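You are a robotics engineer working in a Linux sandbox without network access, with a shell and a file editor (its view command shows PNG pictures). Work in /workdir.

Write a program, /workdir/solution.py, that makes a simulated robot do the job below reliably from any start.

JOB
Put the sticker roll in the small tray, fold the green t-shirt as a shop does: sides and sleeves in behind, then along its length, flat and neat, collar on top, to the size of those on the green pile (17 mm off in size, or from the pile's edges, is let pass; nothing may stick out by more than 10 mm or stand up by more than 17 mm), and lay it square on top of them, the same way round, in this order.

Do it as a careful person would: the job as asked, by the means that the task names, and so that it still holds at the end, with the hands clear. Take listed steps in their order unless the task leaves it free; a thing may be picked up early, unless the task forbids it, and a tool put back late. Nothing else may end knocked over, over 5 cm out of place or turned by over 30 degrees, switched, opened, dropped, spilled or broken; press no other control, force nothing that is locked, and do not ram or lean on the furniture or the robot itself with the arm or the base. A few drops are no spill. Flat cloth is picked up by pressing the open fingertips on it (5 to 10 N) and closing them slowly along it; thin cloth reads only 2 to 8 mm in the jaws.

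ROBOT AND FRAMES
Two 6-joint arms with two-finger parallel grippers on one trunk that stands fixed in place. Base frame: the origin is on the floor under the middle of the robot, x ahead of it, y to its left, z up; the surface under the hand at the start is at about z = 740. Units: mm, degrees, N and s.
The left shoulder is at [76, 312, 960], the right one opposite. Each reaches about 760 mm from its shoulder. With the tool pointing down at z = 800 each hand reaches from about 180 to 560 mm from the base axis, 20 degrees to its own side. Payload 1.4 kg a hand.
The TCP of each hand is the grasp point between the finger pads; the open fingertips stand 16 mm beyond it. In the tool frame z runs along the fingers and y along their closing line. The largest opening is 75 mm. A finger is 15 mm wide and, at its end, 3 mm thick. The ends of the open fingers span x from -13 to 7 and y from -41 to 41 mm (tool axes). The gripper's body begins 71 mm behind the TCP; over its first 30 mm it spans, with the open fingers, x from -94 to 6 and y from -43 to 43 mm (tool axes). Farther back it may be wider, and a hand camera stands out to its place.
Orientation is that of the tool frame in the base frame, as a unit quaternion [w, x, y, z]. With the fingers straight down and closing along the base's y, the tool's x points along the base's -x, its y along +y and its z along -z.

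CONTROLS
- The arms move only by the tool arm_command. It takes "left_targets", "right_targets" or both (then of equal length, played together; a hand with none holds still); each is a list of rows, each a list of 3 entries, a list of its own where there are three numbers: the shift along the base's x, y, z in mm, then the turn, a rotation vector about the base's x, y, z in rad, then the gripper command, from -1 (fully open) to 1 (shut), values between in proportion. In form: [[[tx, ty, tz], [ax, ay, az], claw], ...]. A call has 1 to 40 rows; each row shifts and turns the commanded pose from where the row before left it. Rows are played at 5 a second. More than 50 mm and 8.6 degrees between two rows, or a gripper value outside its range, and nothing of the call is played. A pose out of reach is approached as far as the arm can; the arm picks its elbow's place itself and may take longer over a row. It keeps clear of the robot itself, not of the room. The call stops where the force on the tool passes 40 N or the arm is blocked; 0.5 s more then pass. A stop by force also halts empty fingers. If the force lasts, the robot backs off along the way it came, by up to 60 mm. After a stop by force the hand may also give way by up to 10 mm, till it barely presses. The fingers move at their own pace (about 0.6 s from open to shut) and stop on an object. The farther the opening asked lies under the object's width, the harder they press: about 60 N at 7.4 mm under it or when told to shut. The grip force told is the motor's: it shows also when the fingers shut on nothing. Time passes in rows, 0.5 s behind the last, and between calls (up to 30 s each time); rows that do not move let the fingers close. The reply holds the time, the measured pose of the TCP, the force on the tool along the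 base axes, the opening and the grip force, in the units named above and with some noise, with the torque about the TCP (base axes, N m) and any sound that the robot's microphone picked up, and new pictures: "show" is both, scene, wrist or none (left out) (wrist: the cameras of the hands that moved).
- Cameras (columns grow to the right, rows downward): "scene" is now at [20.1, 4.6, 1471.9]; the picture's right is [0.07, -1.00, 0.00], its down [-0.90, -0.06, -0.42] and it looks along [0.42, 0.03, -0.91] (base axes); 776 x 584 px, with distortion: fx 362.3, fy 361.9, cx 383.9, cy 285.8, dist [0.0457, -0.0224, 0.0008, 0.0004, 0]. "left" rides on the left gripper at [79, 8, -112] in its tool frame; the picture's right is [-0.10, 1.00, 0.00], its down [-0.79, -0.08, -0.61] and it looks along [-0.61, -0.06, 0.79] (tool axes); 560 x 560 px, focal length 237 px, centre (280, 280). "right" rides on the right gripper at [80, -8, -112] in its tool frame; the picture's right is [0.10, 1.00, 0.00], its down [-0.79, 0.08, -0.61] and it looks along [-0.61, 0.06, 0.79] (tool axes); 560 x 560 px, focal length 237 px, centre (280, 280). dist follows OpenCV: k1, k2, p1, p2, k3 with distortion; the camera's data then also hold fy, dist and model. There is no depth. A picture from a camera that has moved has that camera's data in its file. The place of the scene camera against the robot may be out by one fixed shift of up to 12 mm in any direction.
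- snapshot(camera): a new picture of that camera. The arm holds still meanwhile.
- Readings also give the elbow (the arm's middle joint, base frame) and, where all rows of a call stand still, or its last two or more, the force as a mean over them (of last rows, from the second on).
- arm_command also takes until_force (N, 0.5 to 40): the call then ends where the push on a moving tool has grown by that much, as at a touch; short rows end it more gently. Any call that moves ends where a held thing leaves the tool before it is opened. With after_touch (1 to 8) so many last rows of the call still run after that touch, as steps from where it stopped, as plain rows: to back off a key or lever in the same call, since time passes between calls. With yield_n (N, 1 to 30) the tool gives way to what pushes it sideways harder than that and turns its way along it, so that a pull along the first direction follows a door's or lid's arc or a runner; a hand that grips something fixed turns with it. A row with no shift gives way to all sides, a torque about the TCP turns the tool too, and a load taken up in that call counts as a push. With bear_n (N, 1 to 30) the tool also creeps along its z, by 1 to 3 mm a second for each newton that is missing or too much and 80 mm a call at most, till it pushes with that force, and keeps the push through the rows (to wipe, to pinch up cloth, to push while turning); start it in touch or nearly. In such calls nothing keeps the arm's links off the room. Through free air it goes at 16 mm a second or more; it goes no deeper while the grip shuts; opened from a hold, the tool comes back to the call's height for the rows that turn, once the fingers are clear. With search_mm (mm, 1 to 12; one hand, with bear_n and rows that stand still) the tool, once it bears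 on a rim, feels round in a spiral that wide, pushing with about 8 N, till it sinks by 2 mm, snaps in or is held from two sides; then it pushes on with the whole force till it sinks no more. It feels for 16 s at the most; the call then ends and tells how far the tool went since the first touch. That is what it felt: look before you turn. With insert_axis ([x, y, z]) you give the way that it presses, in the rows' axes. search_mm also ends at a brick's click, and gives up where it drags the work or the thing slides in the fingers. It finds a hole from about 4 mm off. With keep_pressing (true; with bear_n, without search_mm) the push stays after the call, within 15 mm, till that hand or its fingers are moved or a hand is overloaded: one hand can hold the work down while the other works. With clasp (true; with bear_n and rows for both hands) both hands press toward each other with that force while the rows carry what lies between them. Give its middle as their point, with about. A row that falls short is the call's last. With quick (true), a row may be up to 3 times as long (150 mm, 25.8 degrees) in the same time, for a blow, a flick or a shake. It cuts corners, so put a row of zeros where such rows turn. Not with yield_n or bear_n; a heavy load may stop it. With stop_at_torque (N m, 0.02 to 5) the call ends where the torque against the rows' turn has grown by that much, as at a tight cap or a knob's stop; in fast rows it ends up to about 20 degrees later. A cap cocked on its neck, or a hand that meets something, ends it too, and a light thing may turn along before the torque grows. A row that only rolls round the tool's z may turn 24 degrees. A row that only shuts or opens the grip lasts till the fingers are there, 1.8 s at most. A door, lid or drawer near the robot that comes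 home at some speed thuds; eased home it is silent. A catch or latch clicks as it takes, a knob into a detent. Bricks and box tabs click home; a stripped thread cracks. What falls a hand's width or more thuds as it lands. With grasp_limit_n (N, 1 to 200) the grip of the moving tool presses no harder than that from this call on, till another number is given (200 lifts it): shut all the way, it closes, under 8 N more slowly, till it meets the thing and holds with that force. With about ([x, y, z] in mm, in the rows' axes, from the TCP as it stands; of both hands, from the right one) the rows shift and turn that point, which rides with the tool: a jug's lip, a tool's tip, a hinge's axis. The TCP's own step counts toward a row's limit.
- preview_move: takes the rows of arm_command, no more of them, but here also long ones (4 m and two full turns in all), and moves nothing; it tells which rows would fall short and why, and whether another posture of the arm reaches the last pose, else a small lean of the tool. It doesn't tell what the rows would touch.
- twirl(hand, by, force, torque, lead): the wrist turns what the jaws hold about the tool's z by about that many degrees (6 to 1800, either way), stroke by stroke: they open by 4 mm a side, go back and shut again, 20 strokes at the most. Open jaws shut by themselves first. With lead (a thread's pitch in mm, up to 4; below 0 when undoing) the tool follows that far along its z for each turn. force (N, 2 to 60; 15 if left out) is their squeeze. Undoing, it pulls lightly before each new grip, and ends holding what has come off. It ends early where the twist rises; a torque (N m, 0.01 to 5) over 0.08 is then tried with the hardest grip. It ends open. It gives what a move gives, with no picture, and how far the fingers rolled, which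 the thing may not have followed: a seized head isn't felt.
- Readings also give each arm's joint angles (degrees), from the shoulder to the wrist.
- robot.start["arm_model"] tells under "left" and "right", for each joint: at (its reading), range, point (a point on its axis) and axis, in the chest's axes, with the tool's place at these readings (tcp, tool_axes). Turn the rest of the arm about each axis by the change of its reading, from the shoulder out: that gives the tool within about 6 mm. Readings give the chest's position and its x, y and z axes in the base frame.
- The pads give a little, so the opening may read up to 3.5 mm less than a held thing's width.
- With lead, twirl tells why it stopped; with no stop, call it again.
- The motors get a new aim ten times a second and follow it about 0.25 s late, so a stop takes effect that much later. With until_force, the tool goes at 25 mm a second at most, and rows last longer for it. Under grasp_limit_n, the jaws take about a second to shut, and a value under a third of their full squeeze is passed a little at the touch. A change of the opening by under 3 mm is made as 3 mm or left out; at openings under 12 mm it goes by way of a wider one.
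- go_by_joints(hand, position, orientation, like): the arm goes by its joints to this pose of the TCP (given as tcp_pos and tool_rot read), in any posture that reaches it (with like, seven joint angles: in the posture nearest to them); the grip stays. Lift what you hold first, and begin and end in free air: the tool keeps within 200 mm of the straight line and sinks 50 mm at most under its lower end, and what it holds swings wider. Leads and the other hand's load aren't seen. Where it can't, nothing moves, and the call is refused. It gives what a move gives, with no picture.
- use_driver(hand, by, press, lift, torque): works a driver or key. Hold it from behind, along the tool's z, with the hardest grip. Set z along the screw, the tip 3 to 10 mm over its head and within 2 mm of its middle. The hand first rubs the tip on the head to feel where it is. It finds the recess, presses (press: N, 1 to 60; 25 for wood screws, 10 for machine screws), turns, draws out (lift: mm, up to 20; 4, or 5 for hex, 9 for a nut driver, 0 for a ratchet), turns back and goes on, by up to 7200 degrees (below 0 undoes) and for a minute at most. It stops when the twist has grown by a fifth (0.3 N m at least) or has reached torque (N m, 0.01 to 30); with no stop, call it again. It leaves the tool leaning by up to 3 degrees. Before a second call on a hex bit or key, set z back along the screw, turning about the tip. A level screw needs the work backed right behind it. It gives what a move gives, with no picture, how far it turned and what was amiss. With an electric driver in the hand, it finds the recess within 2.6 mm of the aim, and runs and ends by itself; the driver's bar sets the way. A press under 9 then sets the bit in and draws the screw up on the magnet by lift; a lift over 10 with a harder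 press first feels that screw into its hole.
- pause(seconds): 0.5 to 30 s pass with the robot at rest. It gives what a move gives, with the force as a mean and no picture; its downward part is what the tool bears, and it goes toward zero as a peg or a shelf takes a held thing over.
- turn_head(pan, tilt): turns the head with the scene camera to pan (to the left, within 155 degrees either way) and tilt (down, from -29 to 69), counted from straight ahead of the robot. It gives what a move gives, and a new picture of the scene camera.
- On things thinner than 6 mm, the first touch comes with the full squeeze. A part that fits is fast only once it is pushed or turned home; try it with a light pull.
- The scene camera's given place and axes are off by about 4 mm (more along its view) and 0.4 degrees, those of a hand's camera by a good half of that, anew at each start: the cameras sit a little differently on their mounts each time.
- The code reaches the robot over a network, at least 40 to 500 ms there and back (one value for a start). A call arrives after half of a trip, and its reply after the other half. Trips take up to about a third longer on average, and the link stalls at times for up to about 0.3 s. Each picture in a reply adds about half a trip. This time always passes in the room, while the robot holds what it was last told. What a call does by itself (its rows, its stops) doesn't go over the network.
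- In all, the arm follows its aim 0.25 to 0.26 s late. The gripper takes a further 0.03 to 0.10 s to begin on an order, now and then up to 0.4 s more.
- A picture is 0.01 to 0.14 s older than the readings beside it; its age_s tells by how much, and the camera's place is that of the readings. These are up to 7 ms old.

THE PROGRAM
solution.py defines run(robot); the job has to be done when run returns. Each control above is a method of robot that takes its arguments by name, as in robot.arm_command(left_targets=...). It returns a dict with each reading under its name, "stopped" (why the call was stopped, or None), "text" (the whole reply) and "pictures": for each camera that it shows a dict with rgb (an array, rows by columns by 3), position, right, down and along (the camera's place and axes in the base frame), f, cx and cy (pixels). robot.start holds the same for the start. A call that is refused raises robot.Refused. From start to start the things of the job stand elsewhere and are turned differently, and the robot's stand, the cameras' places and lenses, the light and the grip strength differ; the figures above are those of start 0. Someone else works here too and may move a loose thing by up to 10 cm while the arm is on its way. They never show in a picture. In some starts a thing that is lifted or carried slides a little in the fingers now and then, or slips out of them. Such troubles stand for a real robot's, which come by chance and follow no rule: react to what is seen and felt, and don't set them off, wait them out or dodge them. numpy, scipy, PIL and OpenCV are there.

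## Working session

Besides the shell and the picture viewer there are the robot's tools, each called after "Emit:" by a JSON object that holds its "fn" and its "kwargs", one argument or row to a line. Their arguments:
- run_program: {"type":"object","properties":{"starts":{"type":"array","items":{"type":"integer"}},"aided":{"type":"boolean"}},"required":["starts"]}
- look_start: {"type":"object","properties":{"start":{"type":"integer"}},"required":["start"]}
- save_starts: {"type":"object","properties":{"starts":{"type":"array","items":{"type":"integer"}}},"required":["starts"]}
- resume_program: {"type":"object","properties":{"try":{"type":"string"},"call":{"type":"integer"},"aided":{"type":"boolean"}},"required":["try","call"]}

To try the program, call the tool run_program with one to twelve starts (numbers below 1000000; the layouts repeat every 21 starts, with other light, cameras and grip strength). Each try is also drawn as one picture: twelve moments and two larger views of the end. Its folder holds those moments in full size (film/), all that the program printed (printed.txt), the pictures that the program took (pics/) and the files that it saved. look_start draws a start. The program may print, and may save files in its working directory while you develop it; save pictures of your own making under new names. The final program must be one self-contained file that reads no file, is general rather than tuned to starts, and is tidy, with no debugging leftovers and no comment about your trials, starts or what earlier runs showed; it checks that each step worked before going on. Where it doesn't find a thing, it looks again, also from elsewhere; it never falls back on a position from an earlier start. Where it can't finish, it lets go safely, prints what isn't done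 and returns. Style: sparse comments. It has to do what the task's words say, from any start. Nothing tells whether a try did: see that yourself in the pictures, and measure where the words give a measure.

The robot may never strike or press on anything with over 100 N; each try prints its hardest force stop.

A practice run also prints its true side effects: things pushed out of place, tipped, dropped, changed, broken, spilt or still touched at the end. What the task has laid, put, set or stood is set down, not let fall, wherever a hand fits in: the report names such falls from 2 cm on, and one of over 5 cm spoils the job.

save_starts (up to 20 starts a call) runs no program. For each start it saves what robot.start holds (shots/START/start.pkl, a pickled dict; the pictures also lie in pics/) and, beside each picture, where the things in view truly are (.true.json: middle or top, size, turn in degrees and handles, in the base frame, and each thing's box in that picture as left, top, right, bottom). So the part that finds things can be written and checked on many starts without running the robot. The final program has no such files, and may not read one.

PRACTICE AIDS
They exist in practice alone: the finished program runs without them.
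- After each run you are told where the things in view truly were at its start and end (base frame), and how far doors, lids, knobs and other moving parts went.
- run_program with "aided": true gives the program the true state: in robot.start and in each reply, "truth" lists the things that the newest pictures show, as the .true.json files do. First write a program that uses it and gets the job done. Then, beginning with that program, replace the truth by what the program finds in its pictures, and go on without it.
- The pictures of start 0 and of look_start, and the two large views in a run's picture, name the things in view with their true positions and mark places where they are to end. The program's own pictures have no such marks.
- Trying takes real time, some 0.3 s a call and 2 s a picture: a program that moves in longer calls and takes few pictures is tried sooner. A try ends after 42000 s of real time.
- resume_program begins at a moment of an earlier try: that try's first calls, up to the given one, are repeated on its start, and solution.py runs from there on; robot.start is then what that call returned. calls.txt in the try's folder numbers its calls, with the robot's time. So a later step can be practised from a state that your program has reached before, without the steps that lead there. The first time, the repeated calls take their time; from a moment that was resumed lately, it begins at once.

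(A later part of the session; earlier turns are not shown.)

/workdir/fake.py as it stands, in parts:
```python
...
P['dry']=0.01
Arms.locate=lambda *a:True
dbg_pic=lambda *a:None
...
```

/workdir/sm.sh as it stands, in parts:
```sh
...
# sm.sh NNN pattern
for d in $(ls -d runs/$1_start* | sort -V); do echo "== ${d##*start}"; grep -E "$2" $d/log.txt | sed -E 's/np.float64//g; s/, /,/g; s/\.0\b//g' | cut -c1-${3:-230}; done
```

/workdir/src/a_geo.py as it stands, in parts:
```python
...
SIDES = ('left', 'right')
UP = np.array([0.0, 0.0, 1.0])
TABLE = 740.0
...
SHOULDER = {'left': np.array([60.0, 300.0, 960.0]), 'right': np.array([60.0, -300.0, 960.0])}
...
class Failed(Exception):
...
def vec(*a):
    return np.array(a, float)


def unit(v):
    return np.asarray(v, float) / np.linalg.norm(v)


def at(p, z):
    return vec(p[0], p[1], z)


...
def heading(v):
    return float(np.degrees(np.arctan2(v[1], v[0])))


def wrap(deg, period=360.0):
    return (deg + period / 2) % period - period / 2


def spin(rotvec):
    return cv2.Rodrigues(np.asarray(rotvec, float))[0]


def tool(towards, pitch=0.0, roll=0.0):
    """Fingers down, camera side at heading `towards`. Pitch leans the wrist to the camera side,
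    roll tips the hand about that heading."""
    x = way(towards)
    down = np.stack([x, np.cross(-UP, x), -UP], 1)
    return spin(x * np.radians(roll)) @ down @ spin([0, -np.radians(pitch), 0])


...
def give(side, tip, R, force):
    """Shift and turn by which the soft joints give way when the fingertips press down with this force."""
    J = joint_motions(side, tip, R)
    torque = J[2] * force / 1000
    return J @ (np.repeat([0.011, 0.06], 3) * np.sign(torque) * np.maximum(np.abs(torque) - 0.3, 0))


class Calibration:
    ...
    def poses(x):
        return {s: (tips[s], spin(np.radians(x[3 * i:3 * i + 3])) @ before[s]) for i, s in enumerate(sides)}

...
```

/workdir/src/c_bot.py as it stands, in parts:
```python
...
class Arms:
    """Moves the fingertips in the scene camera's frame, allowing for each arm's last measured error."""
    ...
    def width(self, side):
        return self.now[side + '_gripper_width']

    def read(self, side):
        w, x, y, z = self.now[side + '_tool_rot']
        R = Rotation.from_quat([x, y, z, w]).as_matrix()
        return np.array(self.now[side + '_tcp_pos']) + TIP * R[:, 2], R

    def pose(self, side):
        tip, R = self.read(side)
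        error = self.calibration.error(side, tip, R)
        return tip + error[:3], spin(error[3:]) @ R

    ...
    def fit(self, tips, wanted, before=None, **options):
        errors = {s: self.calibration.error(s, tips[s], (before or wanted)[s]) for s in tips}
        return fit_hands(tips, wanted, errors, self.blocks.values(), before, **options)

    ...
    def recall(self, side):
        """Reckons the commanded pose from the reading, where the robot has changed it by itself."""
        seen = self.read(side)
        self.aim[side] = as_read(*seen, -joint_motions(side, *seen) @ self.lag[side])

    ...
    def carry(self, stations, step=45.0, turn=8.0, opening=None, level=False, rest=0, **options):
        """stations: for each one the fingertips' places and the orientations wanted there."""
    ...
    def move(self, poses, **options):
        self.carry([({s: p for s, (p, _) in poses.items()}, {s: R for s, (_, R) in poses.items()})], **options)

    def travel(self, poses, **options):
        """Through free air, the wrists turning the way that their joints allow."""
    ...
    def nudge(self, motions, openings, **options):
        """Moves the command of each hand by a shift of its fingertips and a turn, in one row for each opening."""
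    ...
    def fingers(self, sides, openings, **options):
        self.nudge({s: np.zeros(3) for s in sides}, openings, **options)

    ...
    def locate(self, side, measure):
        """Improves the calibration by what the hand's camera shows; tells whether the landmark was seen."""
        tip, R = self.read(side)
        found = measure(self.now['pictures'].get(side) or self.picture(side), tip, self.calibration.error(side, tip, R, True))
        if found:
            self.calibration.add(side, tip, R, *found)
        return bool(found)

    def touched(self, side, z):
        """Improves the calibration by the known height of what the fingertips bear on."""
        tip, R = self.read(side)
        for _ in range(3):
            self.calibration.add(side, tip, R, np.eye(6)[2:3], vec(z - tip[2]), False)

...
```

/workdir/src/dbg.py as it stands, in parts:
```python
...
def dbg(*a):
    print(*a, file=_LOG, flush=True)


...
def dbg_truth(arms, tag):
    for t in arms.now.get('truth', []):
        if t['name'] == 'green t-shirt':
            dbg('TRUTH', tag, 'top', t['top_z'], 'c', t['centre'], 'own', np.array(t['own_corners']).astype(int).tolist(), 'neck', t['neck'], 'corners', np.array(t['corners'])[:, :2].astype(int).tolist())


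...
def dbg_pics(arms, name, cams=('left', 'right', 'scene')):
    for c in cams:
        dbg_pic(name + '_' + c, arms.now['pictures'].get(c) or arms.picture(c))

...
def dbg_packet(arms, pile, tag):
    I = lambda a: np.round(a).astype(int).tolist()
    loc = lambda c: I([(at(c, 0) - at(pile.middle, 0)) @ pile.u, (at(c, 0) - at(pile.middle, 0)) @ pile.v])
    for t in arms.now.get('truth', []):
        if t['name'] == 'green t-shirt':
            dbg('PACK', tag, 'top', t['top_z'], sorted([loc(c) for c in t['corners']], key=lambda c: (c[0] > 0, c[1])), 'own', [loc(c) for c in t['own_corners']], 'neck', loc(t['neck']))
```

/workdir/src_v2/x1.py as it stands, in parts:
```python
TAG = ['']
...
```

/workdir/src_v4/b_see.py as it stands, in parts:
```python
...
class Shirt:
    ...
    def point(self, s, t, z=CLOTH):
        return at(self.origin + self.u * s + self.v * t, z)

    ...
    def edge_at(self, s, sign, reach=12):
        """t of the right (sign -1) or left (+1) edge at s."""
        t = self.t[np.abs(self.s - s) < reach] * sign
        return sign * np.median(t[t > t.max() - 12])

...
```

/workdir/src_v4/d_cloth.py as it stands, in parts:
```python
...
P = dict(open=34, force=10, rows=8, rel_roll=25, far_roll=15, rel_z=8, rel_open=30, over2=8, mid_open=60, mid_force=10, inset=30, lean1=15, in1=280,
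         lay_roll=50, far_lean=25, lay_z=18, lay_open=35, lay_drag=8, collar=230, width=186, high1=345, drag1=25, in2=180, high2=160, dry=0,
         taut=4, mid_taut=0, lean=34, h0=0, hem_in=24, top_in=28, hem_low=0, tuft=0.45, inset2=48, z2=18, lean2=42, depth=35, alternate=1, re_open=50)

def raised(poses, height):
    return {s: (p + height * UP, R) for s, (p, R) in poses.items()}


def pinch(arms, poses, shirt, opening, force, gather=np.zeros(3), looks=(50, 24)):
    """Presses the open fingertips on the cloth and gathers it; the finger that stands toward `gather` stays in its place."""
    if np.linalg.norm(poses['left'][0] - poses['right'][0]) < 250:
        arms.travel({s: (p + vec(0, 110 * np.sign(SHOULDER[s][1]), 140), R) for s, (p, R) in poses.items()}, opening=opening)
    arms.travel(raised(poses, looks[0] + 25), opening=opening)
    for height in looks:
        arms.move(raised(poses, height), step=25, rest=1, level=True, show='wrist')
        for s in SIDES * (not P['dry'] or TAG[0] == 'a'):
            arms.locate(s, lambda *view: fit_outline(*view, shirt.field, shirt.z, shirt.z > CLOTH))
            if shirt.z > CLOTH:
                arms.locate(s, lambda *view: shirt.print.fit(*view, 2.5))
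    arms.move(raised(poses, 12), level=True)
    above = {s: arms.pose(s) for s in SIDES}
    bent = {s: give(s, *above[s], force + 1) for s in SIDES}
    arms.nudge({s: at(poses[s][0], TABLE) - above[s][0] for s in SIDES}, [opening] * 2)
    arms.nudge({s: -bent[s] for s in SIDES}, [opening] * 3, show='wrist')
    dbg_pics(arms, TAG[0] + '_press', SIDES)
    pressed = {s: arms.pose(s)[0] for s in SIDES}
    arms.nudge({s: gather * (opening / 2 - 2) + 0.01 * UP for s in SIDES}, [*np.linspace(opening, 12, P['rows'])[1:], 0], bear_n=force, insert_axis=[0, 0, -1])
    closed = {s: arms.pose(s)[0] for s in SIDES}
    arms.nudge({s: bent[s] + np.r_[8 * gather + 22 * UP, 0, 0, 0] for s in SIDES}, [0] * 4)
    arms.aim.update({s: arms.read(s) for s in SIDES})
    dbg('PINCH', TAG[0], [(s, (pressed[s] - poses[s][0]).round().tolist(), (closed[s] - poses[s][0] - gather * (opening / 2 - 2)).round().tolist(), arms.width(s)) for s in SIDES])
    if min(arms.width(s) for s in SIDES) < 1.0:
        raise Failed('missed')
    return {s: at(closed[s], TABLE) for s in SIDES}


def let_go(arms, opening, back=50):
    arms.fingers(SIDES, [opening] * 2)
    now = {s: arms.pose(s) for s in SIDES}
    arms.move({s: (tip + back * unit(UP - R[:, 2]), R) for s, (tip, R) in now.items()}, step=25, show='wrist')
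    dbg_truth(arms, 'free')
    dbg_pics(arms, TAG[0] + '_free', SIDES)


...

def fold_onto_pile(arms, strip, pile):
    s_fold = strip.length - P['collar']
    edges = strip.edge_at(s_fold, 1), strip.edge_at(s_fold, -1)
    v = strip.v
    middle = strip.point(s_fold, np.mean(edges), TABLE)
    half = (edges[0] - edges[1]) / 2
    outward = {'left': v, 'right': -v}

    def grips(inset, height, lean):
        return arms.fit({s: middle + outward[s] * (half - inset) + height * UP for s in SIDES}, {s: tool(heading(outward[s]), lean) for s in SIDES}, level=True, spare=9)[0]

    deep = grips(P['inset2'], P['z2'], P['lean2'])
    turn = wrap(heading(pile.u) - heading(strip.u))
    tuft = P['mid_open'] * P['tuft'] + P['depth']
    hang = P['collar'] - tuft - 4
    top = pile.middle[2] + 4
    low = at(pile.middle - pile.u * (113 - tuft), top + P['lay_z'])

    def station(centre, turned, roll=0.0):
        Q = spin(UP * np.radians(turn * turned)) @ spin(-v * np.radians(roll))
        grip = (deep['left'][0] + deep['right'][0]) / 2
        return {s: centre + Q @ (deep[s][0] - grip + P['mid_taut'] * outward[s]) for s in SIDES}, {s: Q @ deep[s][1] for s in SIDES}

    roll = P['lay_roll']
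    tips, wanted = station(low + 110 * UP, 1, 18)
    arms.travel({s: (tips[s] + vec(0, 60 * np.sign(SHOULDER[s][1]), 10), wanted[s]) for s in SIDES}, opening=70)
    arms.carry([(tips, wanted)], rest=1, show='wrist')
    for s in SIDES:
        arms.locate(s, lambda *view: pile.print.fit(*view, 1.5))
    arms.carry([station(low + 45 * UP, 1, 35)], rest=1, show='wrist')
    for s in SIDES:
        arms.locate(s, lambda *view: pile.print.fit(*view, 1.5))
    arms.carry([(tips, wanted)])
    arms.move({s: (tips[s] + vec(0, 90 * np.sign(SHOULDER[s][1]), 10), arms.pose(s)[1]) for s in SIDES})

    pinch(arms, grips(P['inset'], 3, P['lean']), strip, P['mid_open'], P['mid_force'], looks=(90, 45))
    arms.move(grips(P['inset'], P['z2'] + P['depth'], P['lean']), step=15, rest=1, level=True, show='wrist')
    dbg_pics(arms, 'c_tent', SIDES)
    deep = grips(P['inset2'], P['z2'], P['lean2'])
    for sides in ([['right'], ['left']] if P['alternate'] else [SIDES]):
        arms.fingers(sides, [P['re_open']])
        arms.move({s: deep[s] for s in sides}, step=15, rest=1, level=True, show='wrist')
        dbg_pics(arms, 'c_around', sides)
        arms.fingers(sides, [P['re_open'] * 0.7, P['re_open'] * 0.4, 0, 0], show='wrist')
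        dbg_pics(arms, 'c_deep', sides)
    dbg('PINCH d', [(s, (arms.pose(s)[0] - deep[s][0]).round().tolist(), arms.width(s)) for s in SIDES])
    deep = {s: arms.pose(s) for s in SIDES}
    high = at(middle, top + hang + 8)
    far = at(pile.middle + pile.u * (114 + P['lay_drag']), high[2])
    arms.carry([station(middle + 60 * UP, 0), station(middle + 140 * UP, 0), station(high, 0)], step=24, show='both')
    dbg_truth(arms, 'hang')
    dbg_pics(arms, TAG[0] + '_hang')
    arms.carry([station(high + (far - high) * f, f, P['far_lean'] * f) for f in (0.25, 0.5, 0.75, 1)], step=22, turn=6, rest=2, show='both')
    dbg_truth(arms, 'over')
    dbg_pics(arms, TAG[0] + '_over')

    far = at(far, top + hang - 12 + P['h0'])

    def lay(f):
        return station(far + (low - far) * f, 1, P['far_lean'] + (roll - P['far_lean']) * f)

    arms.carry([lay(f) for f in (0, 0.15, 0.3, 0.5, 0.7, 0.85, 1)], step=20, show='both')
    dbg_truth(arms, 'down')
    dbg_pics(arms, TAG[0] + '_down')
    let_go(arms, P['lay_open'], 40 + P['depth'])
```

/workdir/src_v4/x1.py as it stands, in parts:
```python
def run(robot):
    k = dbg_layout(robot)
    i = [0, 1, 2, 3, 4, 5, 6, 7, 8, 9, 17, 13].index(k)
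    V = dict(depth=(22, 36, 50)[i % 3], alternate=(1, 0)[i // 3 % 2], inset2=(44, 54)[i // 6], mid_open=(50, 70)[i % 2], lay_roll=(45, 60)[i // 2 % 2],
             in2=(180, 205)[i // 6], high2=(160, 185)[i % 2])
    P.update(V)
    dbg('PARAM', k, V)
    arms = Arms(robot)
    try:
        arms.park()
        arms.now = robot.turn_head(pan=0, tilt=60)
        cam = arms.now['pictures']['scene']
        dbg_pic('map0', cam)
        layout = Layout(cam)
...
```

View /workdir/pics/a.png

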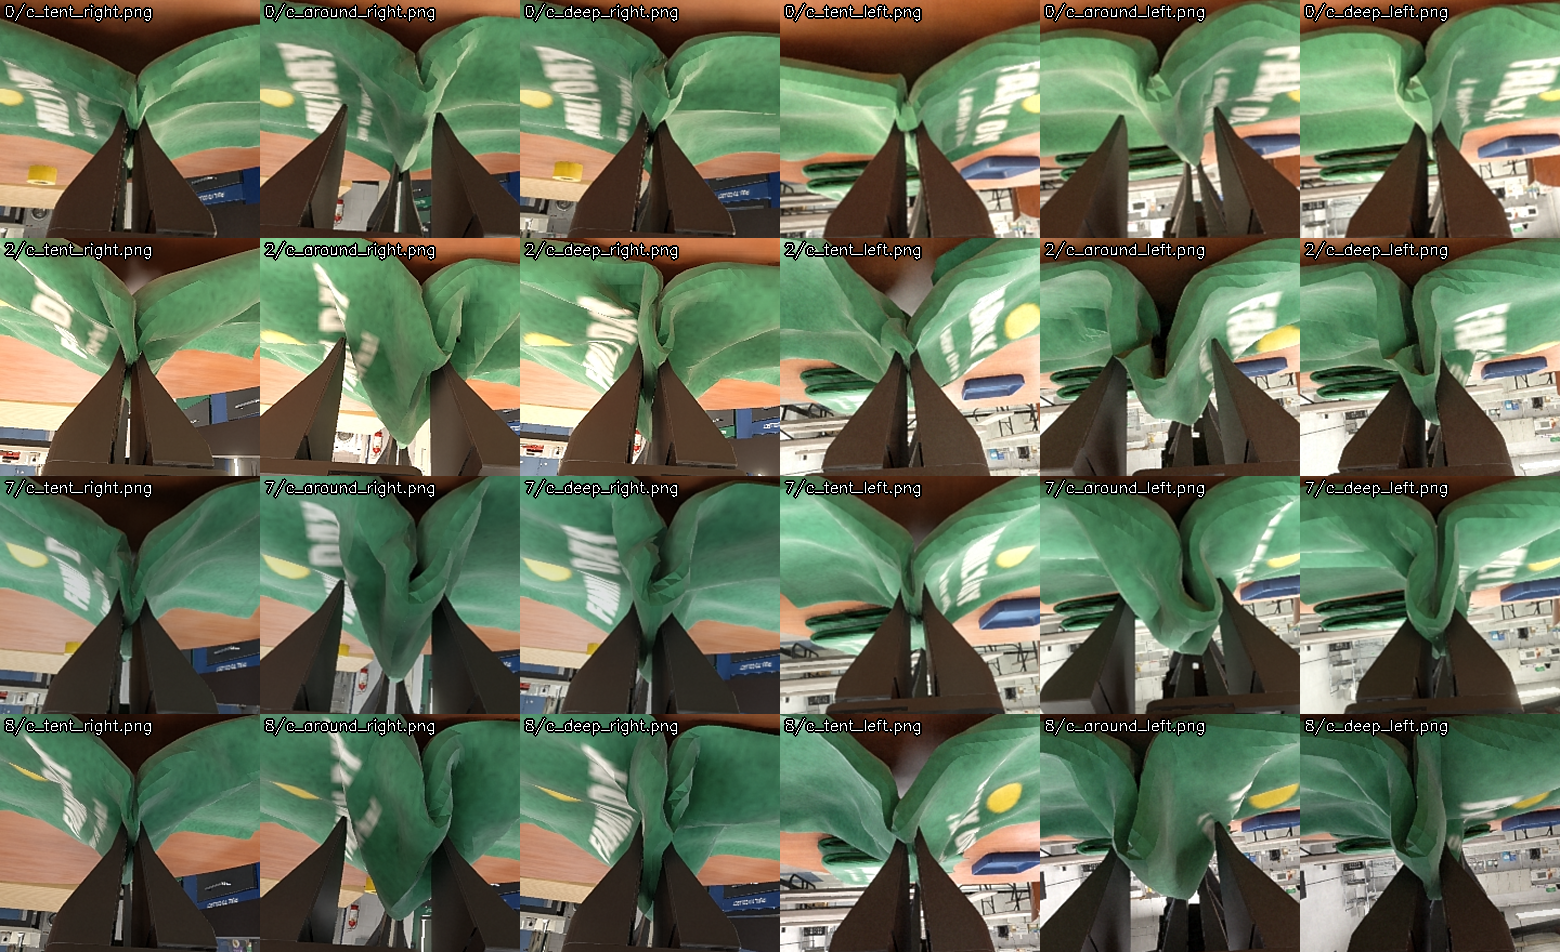

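```bash
cd /workdir && python3 - <<'E'
s=open('src/d_cloth.py').read()
a=s.index("    arms.move(raised(poses, 12), level=True)")
b=s.index("def let_go")
s=s[:a]+'''    return gather_up(arms, poses, opening, force, gather)


def gather_up(arms, poses, opening, force, gather=np.zeros(3), bear=True):
    sides = list(poses)
    arms.move(raised(poses, 12), level=True, opening=opening, step=20, show='wrist')
    dbg_pics(arms, TAG[0] + '_around', sides)
    above = {s: arms.pose(s) for s in sides}
    bent = {s: give(s, *above[s], force + 1) for s in sides}
    arms.nudge({s: at(poses[s][0], TABLE) - above[s][0] for s in sides}, [opening] * 2)
    arms.nudge({s: -bent[s] for s in sides}, [opening] * 3)
    pressed = {s: arms.pose(s)[0] for s in sides}
    for s in sides * bear:
        arms.touched(s, TABLE + 1.5)
    options = dict(bear_n=force, insert_axis=[0, 0, -1]) if bear else {}
    arms.nudge({s: gather * (opening / 2 - 2) + 0.01 * UP for s in sides}, [*np.linspace(opening, 12, P['rows'])[1:], 0], **options)
    closed = {s: arms.pose(s)[0] for s in sides}
    if arms.now['stopped']:
        bent = {s: 0 * bent[s] for s in sides}
    arms.nudge({s: bent[s] + np.r_[8 * gather + 22 * UP, 0, 0, 0] for s in sides}, [0] * 4, show='wrist')
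    dbg_pics(arms, TAG[0] + '_held', sides)
    for s in sides * bear:
        arms.recall(s)
    dbg('PINCH', TAG[0], [(s, (pressed[s] - poses[s][0]).round().tolist(), (closed[s] - poses[s][0] - gather * (opening / 2 - 2)).round().tolist(), arms.width(s)) for s in sides])
    if min(arms.width(s) for s in sides) < 1.0:
        raise Failed('missed')
    return {s: at(closed[s], TABLE) for s in sides}


'''+s[b:]
s=s[:s.index("def fold_onto_pile")]+'''def fold_onto_pile(arms, strip, pile):
    s_fold = strip.length - P['collar']
    edges = strip.edge_at(s_fold, 1), strip.edge_at(s_fold, -1)
    v = strip.v
    middle = strip.point(s_fold, np.mean(edges), TABLE)
    half = (edges[0] - edges[1]) / 2
    outward = {'left': v, 'right': -v}

    def grips(inset, height):
        return arms.fit({s: middle + outward[s] * (half - inset) + height * UP for s in SIDES}, {s: tool(heading(outward[s]), P['lean']) for s in SIDES}, level=True, spare=9)[0]

    deep = grips(P['inset2'], 3)
    turn = wrap(heading(pile.u) - heading(strip.u))
    tuft = P['tuft']
    hang = P['collar'] - tuft - 4
    top = pile.middle[2] + 4
    low = at(pile.middle - pile.u * (113 - tuft), top + P['lay_z'])

    def station(centre, turned, roll=0.0, cant=0.0):
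        Q = spin(UP * np.radians(turn * turned)) @ spin(-v * np.radians(roll))
        apart = half - P['inset2'] + P['mid_taut'] - 0.5 * tuft * np.radians(cant)
        return {s: centre + Q @ outward[s] * apart for s in SIDES}, {s: Q @ spin(np.cross(UP, outward[s]) * np.radians(cant)) @ deep[s][1] for s in SIDES}

    roll = P['lay_roll']
    tips, wanted = station(low + 110 * UP, 1, 18)
    arms.travel({s: (tips[s] + vec(0, 60 * np.sign(SHOULDER[s][1]), 10), wanted[s]) for s in SIDES}, opening=70)
    arms.carry([(tips, wanted)], rest=1, show='wrist')
    for s in SIDES:
        arms.locate(s, lambda *view: pile.print.fit(*view, 1.5))
    arms.carry([station(low + 45 * UP, 1, 35)], rest=1, show='wrist')
    for s in SIDES:
        arms.locate(s, lambda *view: pile.print.fit(*view, 1.5))
    arms.carry([(tips, wanted)])
    arms.move({s: (tips[s] + vec(0, 90 * np.sign(SHOULDER[s][1]), 10), arms.pose(s)[1]) for s in SIDES})

    pinch(arms, grips(P['inset'], 3), strip, P['mid_open'], P['mid_force'], looks=(90, 45))
    arms.move(grips(P['inset'], P['tent']), step=15, rest=1, level=True, show='wrist')
    dbg_pics(arms, 'c_tent', SIDES)
    deep = grips(P['inset2'], 3)
    TAG[0] = 'd'
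    for sides in ([['right'], ['left']] if P['alternate'] else [SIDES]):
        arms.fingers(sides, [P['re_open']])
        gather_up(arms, {s: deep[s] for s in sides}, P['re_open'], P['re_force'], bear=False)
    deep = {s: arms.pose(s) for s in SIDES}
    high = at(middle, top + hang + 12)
    far = at(pile.middle + pile.u * (114 + P['lay_drag']), high[2])
    cant = P['cants'][0]
    arms.carry([station(middle + 60 * UP, 0), station(middle + 140 * UP, 0, 0, cant), station(high, 0, 0, cant)], step=24, show='both')
    dbg_truth(arms, 'hang')
    dbg_pics(arms, TAG[0] + '_hang')
    arms.carry([station(high + (far - high) * f, f, P['far_lean'] * f, cant) for f in (0.25, 0.5, 0.75, 1)], step=22, turn=6, rest=2, show='both')
    dbg_truth(arms, 'over')
    dbg_packet(arms, pile, 'over')
    dbg_pics(arms, TAG[0] + '_over')
    touch = at(far, top + hang - 12 + P['h0'])

    def lay(f):
        return station(touch + (low - touch) * f, 1, P['far_lean'] + (roll - P['far_lean']) * f, cant)

    for i, cant in enumerate(P['cants']):
        if i:
            arms.carry([lay(f) for f in (0.85, 0.7, 0.5, 0.3, 0.15, 0)] + [station(far, 1, P['far_lean'], cant)], step=24, rest=2, show='scene')
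            dbg_packet(arms, pile, 'over')
        arms.carry([lay(f) for f in (0, 0.15, 0.3, 0.5, 0.7, 0.85, 1)], step=20, show='both')
        dbg_packet(arms, pile, 'down')
        dbg_pics(arms, TAG[0] + '_down%d' % i)
    arms.fingers(SIDES, [P['lay_open']] * 2)
    now = {s: arms.pose(s) for s in SIDES}
    away = {s: unit(at(-R[:, 2], 0)) for s, (_, R) in now.items()}
    arms.carry([({s: now[s][0] + d * away[s] + h * UP for s in SIDES}, {s: now[s][1] for s in SIDES}) for d, h in ((40, 3), (80, 8), (95, 70))], step=20)
'''
s=s.replace("rel_z=8","rel_z=13").replace("tuft=0.45, inset2=48, z2=18, lean2=42, depth=35, alternate=1, re_open=50","tuft=60, inset2=48, tent=30, alternate=1, re_open=72, re_force=2, cants=(0, 0)").replace("high2=160","high2=175").replace("in2=180","in2=190")
open('src/d_cloth.py','w').write(s)
s=open('src/x1.py').read()
a=s.index("    V = dict"); b=s.index("    P.update")
s=s[:a]+'''    V = dict(tent=(18, 30)[i % 2], tuft=(54, 64)[i % 2], mid_open=60, inset=(22, 32)[i // 2 % 2], alternate=(1, 0)[i // 6], cants=((0, 0), (8, 0), (0, 8))[i % 3], lay_roll=45, lay_open=24)
'''+s[b:]
open('src/x1.py','w').write(s)
E
./mk.sh x1.py; python3 fake.py 1 | sed -E 's/np.float64//g; s/, /,/g' | grep -vE 'miss|outline|print' | sed -n '/PUSH/,$p' | cut -c1-170
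```

```text
PUSH [-16.  94.   0.] [-16.  94.   0.] 6.803202165191603
 t87.4 w2 n21 L [358,-189,898] F[0,0,-1] w70.0 R [366,-384,914] F[2,0,0] w70.0 [('l',84,38,16),('r',-88,23,-15)]  
 t88.8 w2 n3 L [359,-249,888] F[0,0,-1] w70.0 R [361,-319,906] F[2,0,0] w70.0 [('l',83,39,17),('r',-77,28,-18)]  
 t90.4 w2 n4 L [357,-247,817] F[0,0,-1] w70.0 R [359,-321,835] F[2,0,0] w70.0 [('l',70,35,33),('r',-75,27,-31)]  
 t91.8 w2 n3 L [362,-247,888] F[0,0,-1] w70.0 R [362,-322,904] F[2,0,0] w70.0 [('l',83,39,17),('r',-77,27,-18)]  
 t93.2 w2 n3 L [363,-156,904] F[0,0,-1] w70.0 R [361,-415,913] F[2,0,0] w70.0 [('l',83,40,16),('r',-95,23,-12)]  
 t95.6 w2 n8 L [451,179,859] F[0,0,-1] w60.0 R [459,-180,876] F[2,0,0] w60.0 [('l',99,35,0),('r',-82,30,0)]  
 t97.2 w2 n4 L [455,62,834] F[0,0,-1] w60.0 R [463,-71,850] F[2,0,0] w60.0 [('l',99,34,0),('r',-81,29,0)]  
 t98.6 w2 n3 L [448,65,803] F[0,0,-1] w60.0 R [460,-77,820] F[2,0,0] w60.0 [('l',100,34,-1),('r',-82,29,0)]  
 t100.0 w2 n3 L [447,66,757] F[0,0,-1] w60.0 R [457,-74,775] F[2,0,0] w60.0 [('l',100,34,-1),('r',-82,29,1)]  
   !! row lack ((4.8),20,1)
 t101.2 w2 n2 L [446,66,723] F[0,0,-1] w60.0 R [459,-78,742] F[2,0,0] w60.0 [('l',100,34,-1),('r',-82,29,0)]  
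   !! row lack ((0.7),20,0)
 t102.4 w2 n2 L [436,68,740] F[0,0,-1] w60.0 R [458,-77,740] F[2,0,0] w60.0 [('l',100,34,-1),('r',-82,29,0)]  
   !! row lack ((11.4),20,2)
 t103.8 w2 n3 L [416,80,701] F[0,0,-1] w60.0 R [442,-87,714] F[2,0,0] w60.0 [('l',103,30,-5),('r',-84,27,4)]  
   !! row lack ((11.4),20,7)
 t106.2 w2 n8 L [333,47,737] F[0,0,-1] w4.0 R [494,-46,739] F[2,0,0] w4.0 [('l',119,34,-26),('r',-77,36,-8)]  
   !! row lack ((4.9),20,0)
 t107.8 w3 n4 L [347,37,791] F[0,0,-1] w4.0 R [505,-39,791] F[2,0,0] w4.0 [('l',116,39,-22),('r',-74,37,-12)]  
PINCH c [('left',[-22.0,12.0,-42.0],[-105.0,-20.0,-6.0],4),('right',[-16.0,-10.0,-29.0],[36.0,31.0,-4.0],4)]
   !! row lack ((5.1),20,8)
 t110.4 w3 n9 L [463,60,736] F[0,0,-1] w4.0 R [456,-78,744] F[2,0,0] w4.0 [('l',101,35,1),('r',-85,33,2)]  
   !! row lack ((5.1),20,0)
 t111.4 w3 n1 R [456,-78,744] F[2,0,0] w72.0 [('r',-85,33,2)]  
   !! row lack ((5.1),20,1)
 t112.6 w3 n2 R [459,-44,734] F[2,0,0] w72.0 [('r',-84,29,1)]  
   !! row lack ((5.1),20,1)
 t113.8 w3 n2 R [454,-52,739] F[2,0,0] w72.0 [('r',-84,29,1)]  
   !! row lack ((5.1),20,2)
 t115.2 w3 n3 R [451,-53,732] F[2,0,0] w72.0 [('r',-85,29,1)]  
   !! row lack ((5.1),20,7)
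 t117.6 w3 n8 R [451,-53,732] F[2,0,0] w4.0 [('r',-85,29,1)]  
   !! row lack ((5.1),20,3)
 t119.2 w3 n4 R [452,-53,760] F[2,0,0] w4.0 [('r',-84,29,1)]  
PINCH d [('right',[-3.0,-2.0,-11.0],[-3.0,-2.0,-11.0],4)]
   !! row lack ((5.1),20,0)
 t120.2 w3 n1 L [463,60,736] F[0,0,-1] w72.0 [('l',101,35,1)]  
   !! row lack ((17.9),20,2)
 t121.6 w3 n3 L [456,28,718] F[0,0,-1] w72.0 [('l',102,41,-1)]  
   !! row lack ((12.5),20,0)
 t122.8 w3 n2 L [440,43,737] F[0,0,-1] w72.0 [('l',102,41,-1)]  
   !! row lack ((10.2),20,2)
 t124.2 w3 n3 L [436,44,730] F[0,0,-1] w72.0 [('l',103,40,-2)]  
   !! row lack ((10.2),20,7)
 t126.6 w3 n8 L [436,44,730] F[0,0,-1] w4.0 [('l',103,40,-2)]  
   !! row lack ((6.7),20,0)
 t128.2 w3 n4 L [436,44,758] F[0,0,-1] w4.0 [('l',102,41,-1)]  
PINCH d [('left',[-5.0,3.0,-13.0],[-5.0,3.0,-13.0],4)]
 t131.0 w3 n10 L [466,21,943] F[0,0,-1] w4.0 R [457,-42,940] F[2,0,0] w4.0 [('l',107,51,-1),('r',-87,37,2)]  
    off {'l': [-4,-8,0],'r': [0,0,0]} [[519,-216,956],[529,-301,956]]
 t135.4 w3 n18 L [549,-242,939] F[0,0,-1] w4.0 R [536,-301,940] F[2,0,0] w4.0 [('l',69,53,25),('r',-70,35,-23)]  
    off {'l': [-3,-6,0],'r': [0,0,0]} [[519,-216,932],[529,-301,932]]
    off {'l': [0,0,0],'r': [1,3,3]} [[434,-226,866],[444,-311,866]]
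    off {'l': [0,0,0],'r': [2,5,5]} [[400,-230,840],[410,-315,840]]
    off {'l': [0,0,0],'r': [2,6,6]} [[375,-233,820],[385,-318,820]]
    off {'l': [5,2,-1],'r': [2,9,8]} [[349,-236,800],[359,-321,800]]
   !! row lack ((0.2),20,15)
 t139.4 w3 n16 L [374,-254,770] F[0,0,-1] w4.0 R [363,-321,782] F[2,0,0] w4.0 [('l',66,36,38),('r',-72,28,-40)]  
    off {'l': [0,-1,0],'r': [1,2,3]} [[374,-229,820],[385,-322,820]]
    off {'l': [-2,-3,0],'r': [0,0,0]} [[493,-215,912],[504,-308,912]]
    off {'l': [-5,-9,1],'r': [0,0,0]} [[519,-212,932],[530,-305,932]]
    off {'l': [-6,-12,1],'r': [0,0,0]} [[519,-212,956],[530,-305,956]]
 t143.4 w3 n16 L [549,-231,943] F[0,0,-1] w4.0 R [535,-304,938] F[2,0,0] w4.0 [('l',72,50,27),('r',-75,27,-23)]  
    off {'l': [-5,-11,0],'r': [0,0,0]} [[519,-212,932],[530,-305,932]]
    off {'l': [-2,-5,0],'r': [0,0,0]} [[493,-215,912],[504,-308,912]]
    off {'l': [0,-1,0],'r': [1,2,4]} [[374,-229,820],[385,-322,820]]
    off {'l': [5,-2,-1],'r': [1,3,7]} [[349,-232,800],[360,-325,800]]
   !! row lack ((1.7),14,16)
 t147.6 w3 n17 L [371,-245,764] F[0,0,-1] w4.0 R [364,-326,782] F[2,0,0] w4.0 [('l',69,34,38),('r',-72,25,-41)]  
   !! row lack ((1.7),14,1)
 t148.8 w3 n2 L [371,-245,764] F[0,0,-1] w24.0 R [364,-326,782] F[2,0,0] w24.0 [('l',69,34,38),('r',-72,25,-41)]  
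    off {'l': [5,2,-1],'r': [1,5,4]} [[344,-216,767],[333,-351,785]]
    off {'l': [9,4,-2],'r': [-1,11,10]} [[317,-186,772],[302,-377,790]]
    off {'l': [1,0,0],'r': [0,14,11]} [[307,-175,834],[291,-387,852]]
   !! row lack ((13.9),20,2)
 t151.6 w3 n10 L [332,-188,812] F[0,0,-1] w24.0 R [295,-395,841] F[2,0,0] w24.0 [('l',71,35,36),('r',-95,22,-35)]  
 t152.8 w3 n2 L [360,-203,863] F[0,0,-1] w24.0 R [300,-400,870] F[2,0,0] w24.0 [('l',74,38,35),('r',-97,22,-35)]  
    off {'l': [0,0,0],'r': [1,6,7]} [[360,-113,863],[300,-490,870]]
 t154.2 w3 n3 L [388,-125,841] F[0,0,-1] w24.0 R [304,-501,855] F[2,0,0] w24.0 [('l',76,40,33),('r',-110,20,-32)]  
 t159.0 w3 n20 L [224,537,900] F[0,0,-1] w24.0 R [223,-523,914] F[2,0,0] w24.0 [('l',-167,1,3),('r',168,-1,0)]  
END no truth
```

```bash
cd /workdir && python3 - <<'E'
s=open('src/d_cloth.py').read()
s=s.replace('''        gather_up(arms, {s: deep[s] for s in sides}, P['re_open'], P['re_force'], bear=False)
''','''        if P['z2']:
            arms.move(raised({s: deep[s] for s in sides}, P['z2'] - 3), step=15, level=True, show='wrist')
            dbg_pics(arms, 'd_around', sides)
            arms.fingers(sides, [55, 40, 25, 12, 0, 0], show='wrist')
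            dbg_pics(arms, 'd_held', sides)
            dbg('PINCH d', [(s, (arms.pose(s)[0] - deep[s][0]).round().tolist(), arms.width(s)) for s in sides])
        else:
            gather_up(arms, {s: deep[s] for s in sides}, P['re_open'], P['re_force'], bear=False)
''').replace("tent=30,","tent=30, z2=0,")
open('src/d_cloth.py','w').write(s)
s=open('src/x1.py').read()
a=s.index("    V = dict"); b=s.index("    P.update")
s=s[:a]+'''    V = dict(mid_open=60, inset=(22, 32)[i // 2 % 2], cants=((0, 0), (8, 0), (0, 8))[i % 3], lay_roll=45, lay_open=24)
    V.update([dict(tent=(16, 28)[i % 2], tuft=(54, 62)[i % 2], alternate=0), dict(tent=(28, 42)[i % 2], tuft=(42, 54)[i % 2], alternate=0, z2=11),
              dict(tent=(34, 48)[i % 2], tuft=(46, 58)[i % 2], alternate=1, z2=13)][i // 4])
'''+s[b:]
open('src/x1.py','w').write(s)
s=open('fake.py').read()
s=s.replace("Arms.locate=","FRICTION*=0\nArms.touched=Arms.locate=")
open('fake.py','w').write(s)
E
./mk.sh x1.py; python3 fake.py 8 | sed -E 's/np.float64//g; s/, /,/g' | grep -vE 'miss|outline|print' | sed -n '/PINCH c/,$p' | cut -c1-170
```

```text
PINCH c [('left',[-22.0,13.0,-32.0],[-22.0,13.0,-32.0],4),('right',[-17.0,-10.0,-31.0],[-17.0,-10.0,-31.0],4)]
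 t106.4 w2 n2 L [438,68,774] F[0,0,0] w4.0 R [458,-77,774] F[0,0,0] w4.0 [('l',98,34,0),('r',-82,34,0)]  
 t107.4 w2 n1 R [458,-77,774] F[0,0,0] w72.0 [('r',-82,34,0)]  
 t108.8 w2 n3 R [454,-51,753] F[0,0,0] w72.0 [('r',-82,30,0)]  
 t110.8 w2 n6 R [454,-51,753] F[0,0,0] w4.0 [('r',-82,30,0)]  
PINCH d [('right',[0.0,0.0,10.0],4)]
 t111.8 w2 n1 L [438,68,774] F[0,0,0] w72.0 [('l',98,34,0)]  
 t113.2 w2 n3 L [441,42,753] F[0,0,0] w72.0 [('l',98,40,0)]  
 t115.2 w2 n6 L [441,42,753] F[0,0,0] w4.0 [('l',98,40,0)]  
PINCH d [('left',[0.0,-0.0,10.0],4)]
 t118.0 w2 n10 L [441,42,974] F[0,0,0] w4.0 R [454,-51,974] F[0,0,0] w4.0 [('l',98,40,0),('r',-82,30,0)]  
    off {'l': [-3,-3,0],'r': [-1,0,0]} [[518,-140,974],[521,-234,974]]
    off {'l': [-10,-9,1],'r': [-1,0,0]} [[544,-201,974],[543,-295,974]]
 t121.6 w2 n14 L [544,-201,974] F[0,0,0] w4.0 R [543,-295,974] F[0,0,0] w4.0 [('l',61,42,33),('r',-77,27,-24)]  
    off {'l': [-9,-8,1],'r': [0,0,0]} [[544,-201,950],[543,-295,950]]
    off {'l': [0,0,0],'r': [-4,-3,1]} [[355,-198,800],[354,-292,800]]
 t125.6 w2 n16 L [355,-198,800] F[0,0,0] w4.0 R [354,-292,800] F[0,0,0] w4.0 [('l',59,27,45),('r',-67,23,-41)]  
    off {'l': [-6,-4,1],'r': [0,0,0]} [[544,-204,950],[543,-292,950]]
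    off {'l': [-7,-6,1],'r': [0,0,0]} [[544,-204,974],[543,-292,974]]
 t130.0 w2 n18 L [544,-204,974] F[0,0,0] w4.0 R [543,-292,974] F[0,0,0] w4.0 [('l',58,46,31),('r',-73,34,-25)]  
    off {'l': [-6,-4,1],'r': [0,0,0]} [[544,-204,950],[543,-292,950]]
 t134.0 w3 n16 L [355,-202,800] F[0,0,0] w4.0 R [354,-289,800] F[0,0,0] w4.0 [('l',51,32,45),('r',-62,26,-44)]  
 t135.2 w3 n2 L [355,-202,800] F[0,0,0] w24.0 R [354,-289,800] F[0,0,0] w24.0 [('l',51,32,45),('r',-62,26,-44)]  
    off {'l': [0,0,0],'r': [-2,6,8]} [[334,-168,803],[327,-319,803]]
    off {'l': [0,0,0],'r': [-4,13,14]} [[313,-134,808],[300,-348,808]]
    off {'l': [0,0,0],'r': [3,18,12]} [[305,-121,870],[290,-359,870]]
 t138.0 w3 n10 L [305,-121,870] F[0,0,0] w24.0 R [290,-359,870] F[0,0,0] w24.0 [('l',51,32,45),('r',-85,23,-40)]  
    off {'l': [0,0,0],'r': [3,11,9]} [[305,-31,870],[290,-449,870]]
 t139.2 w3 n2 L [305,-31,870] F[0,0,0] w24.0 R [290,-449,870] F[0,0,0] w24.0 [('l',51,32,45),('r',-101,20,-38)]  
 t144.0 w3 n20 L [230,520,930] F[0,0,0] w24.0 R [230,-520,930] F[0,0,0] w24.0 [('l',-171,1,0),('r',171,1,0)]  
END no truth
```

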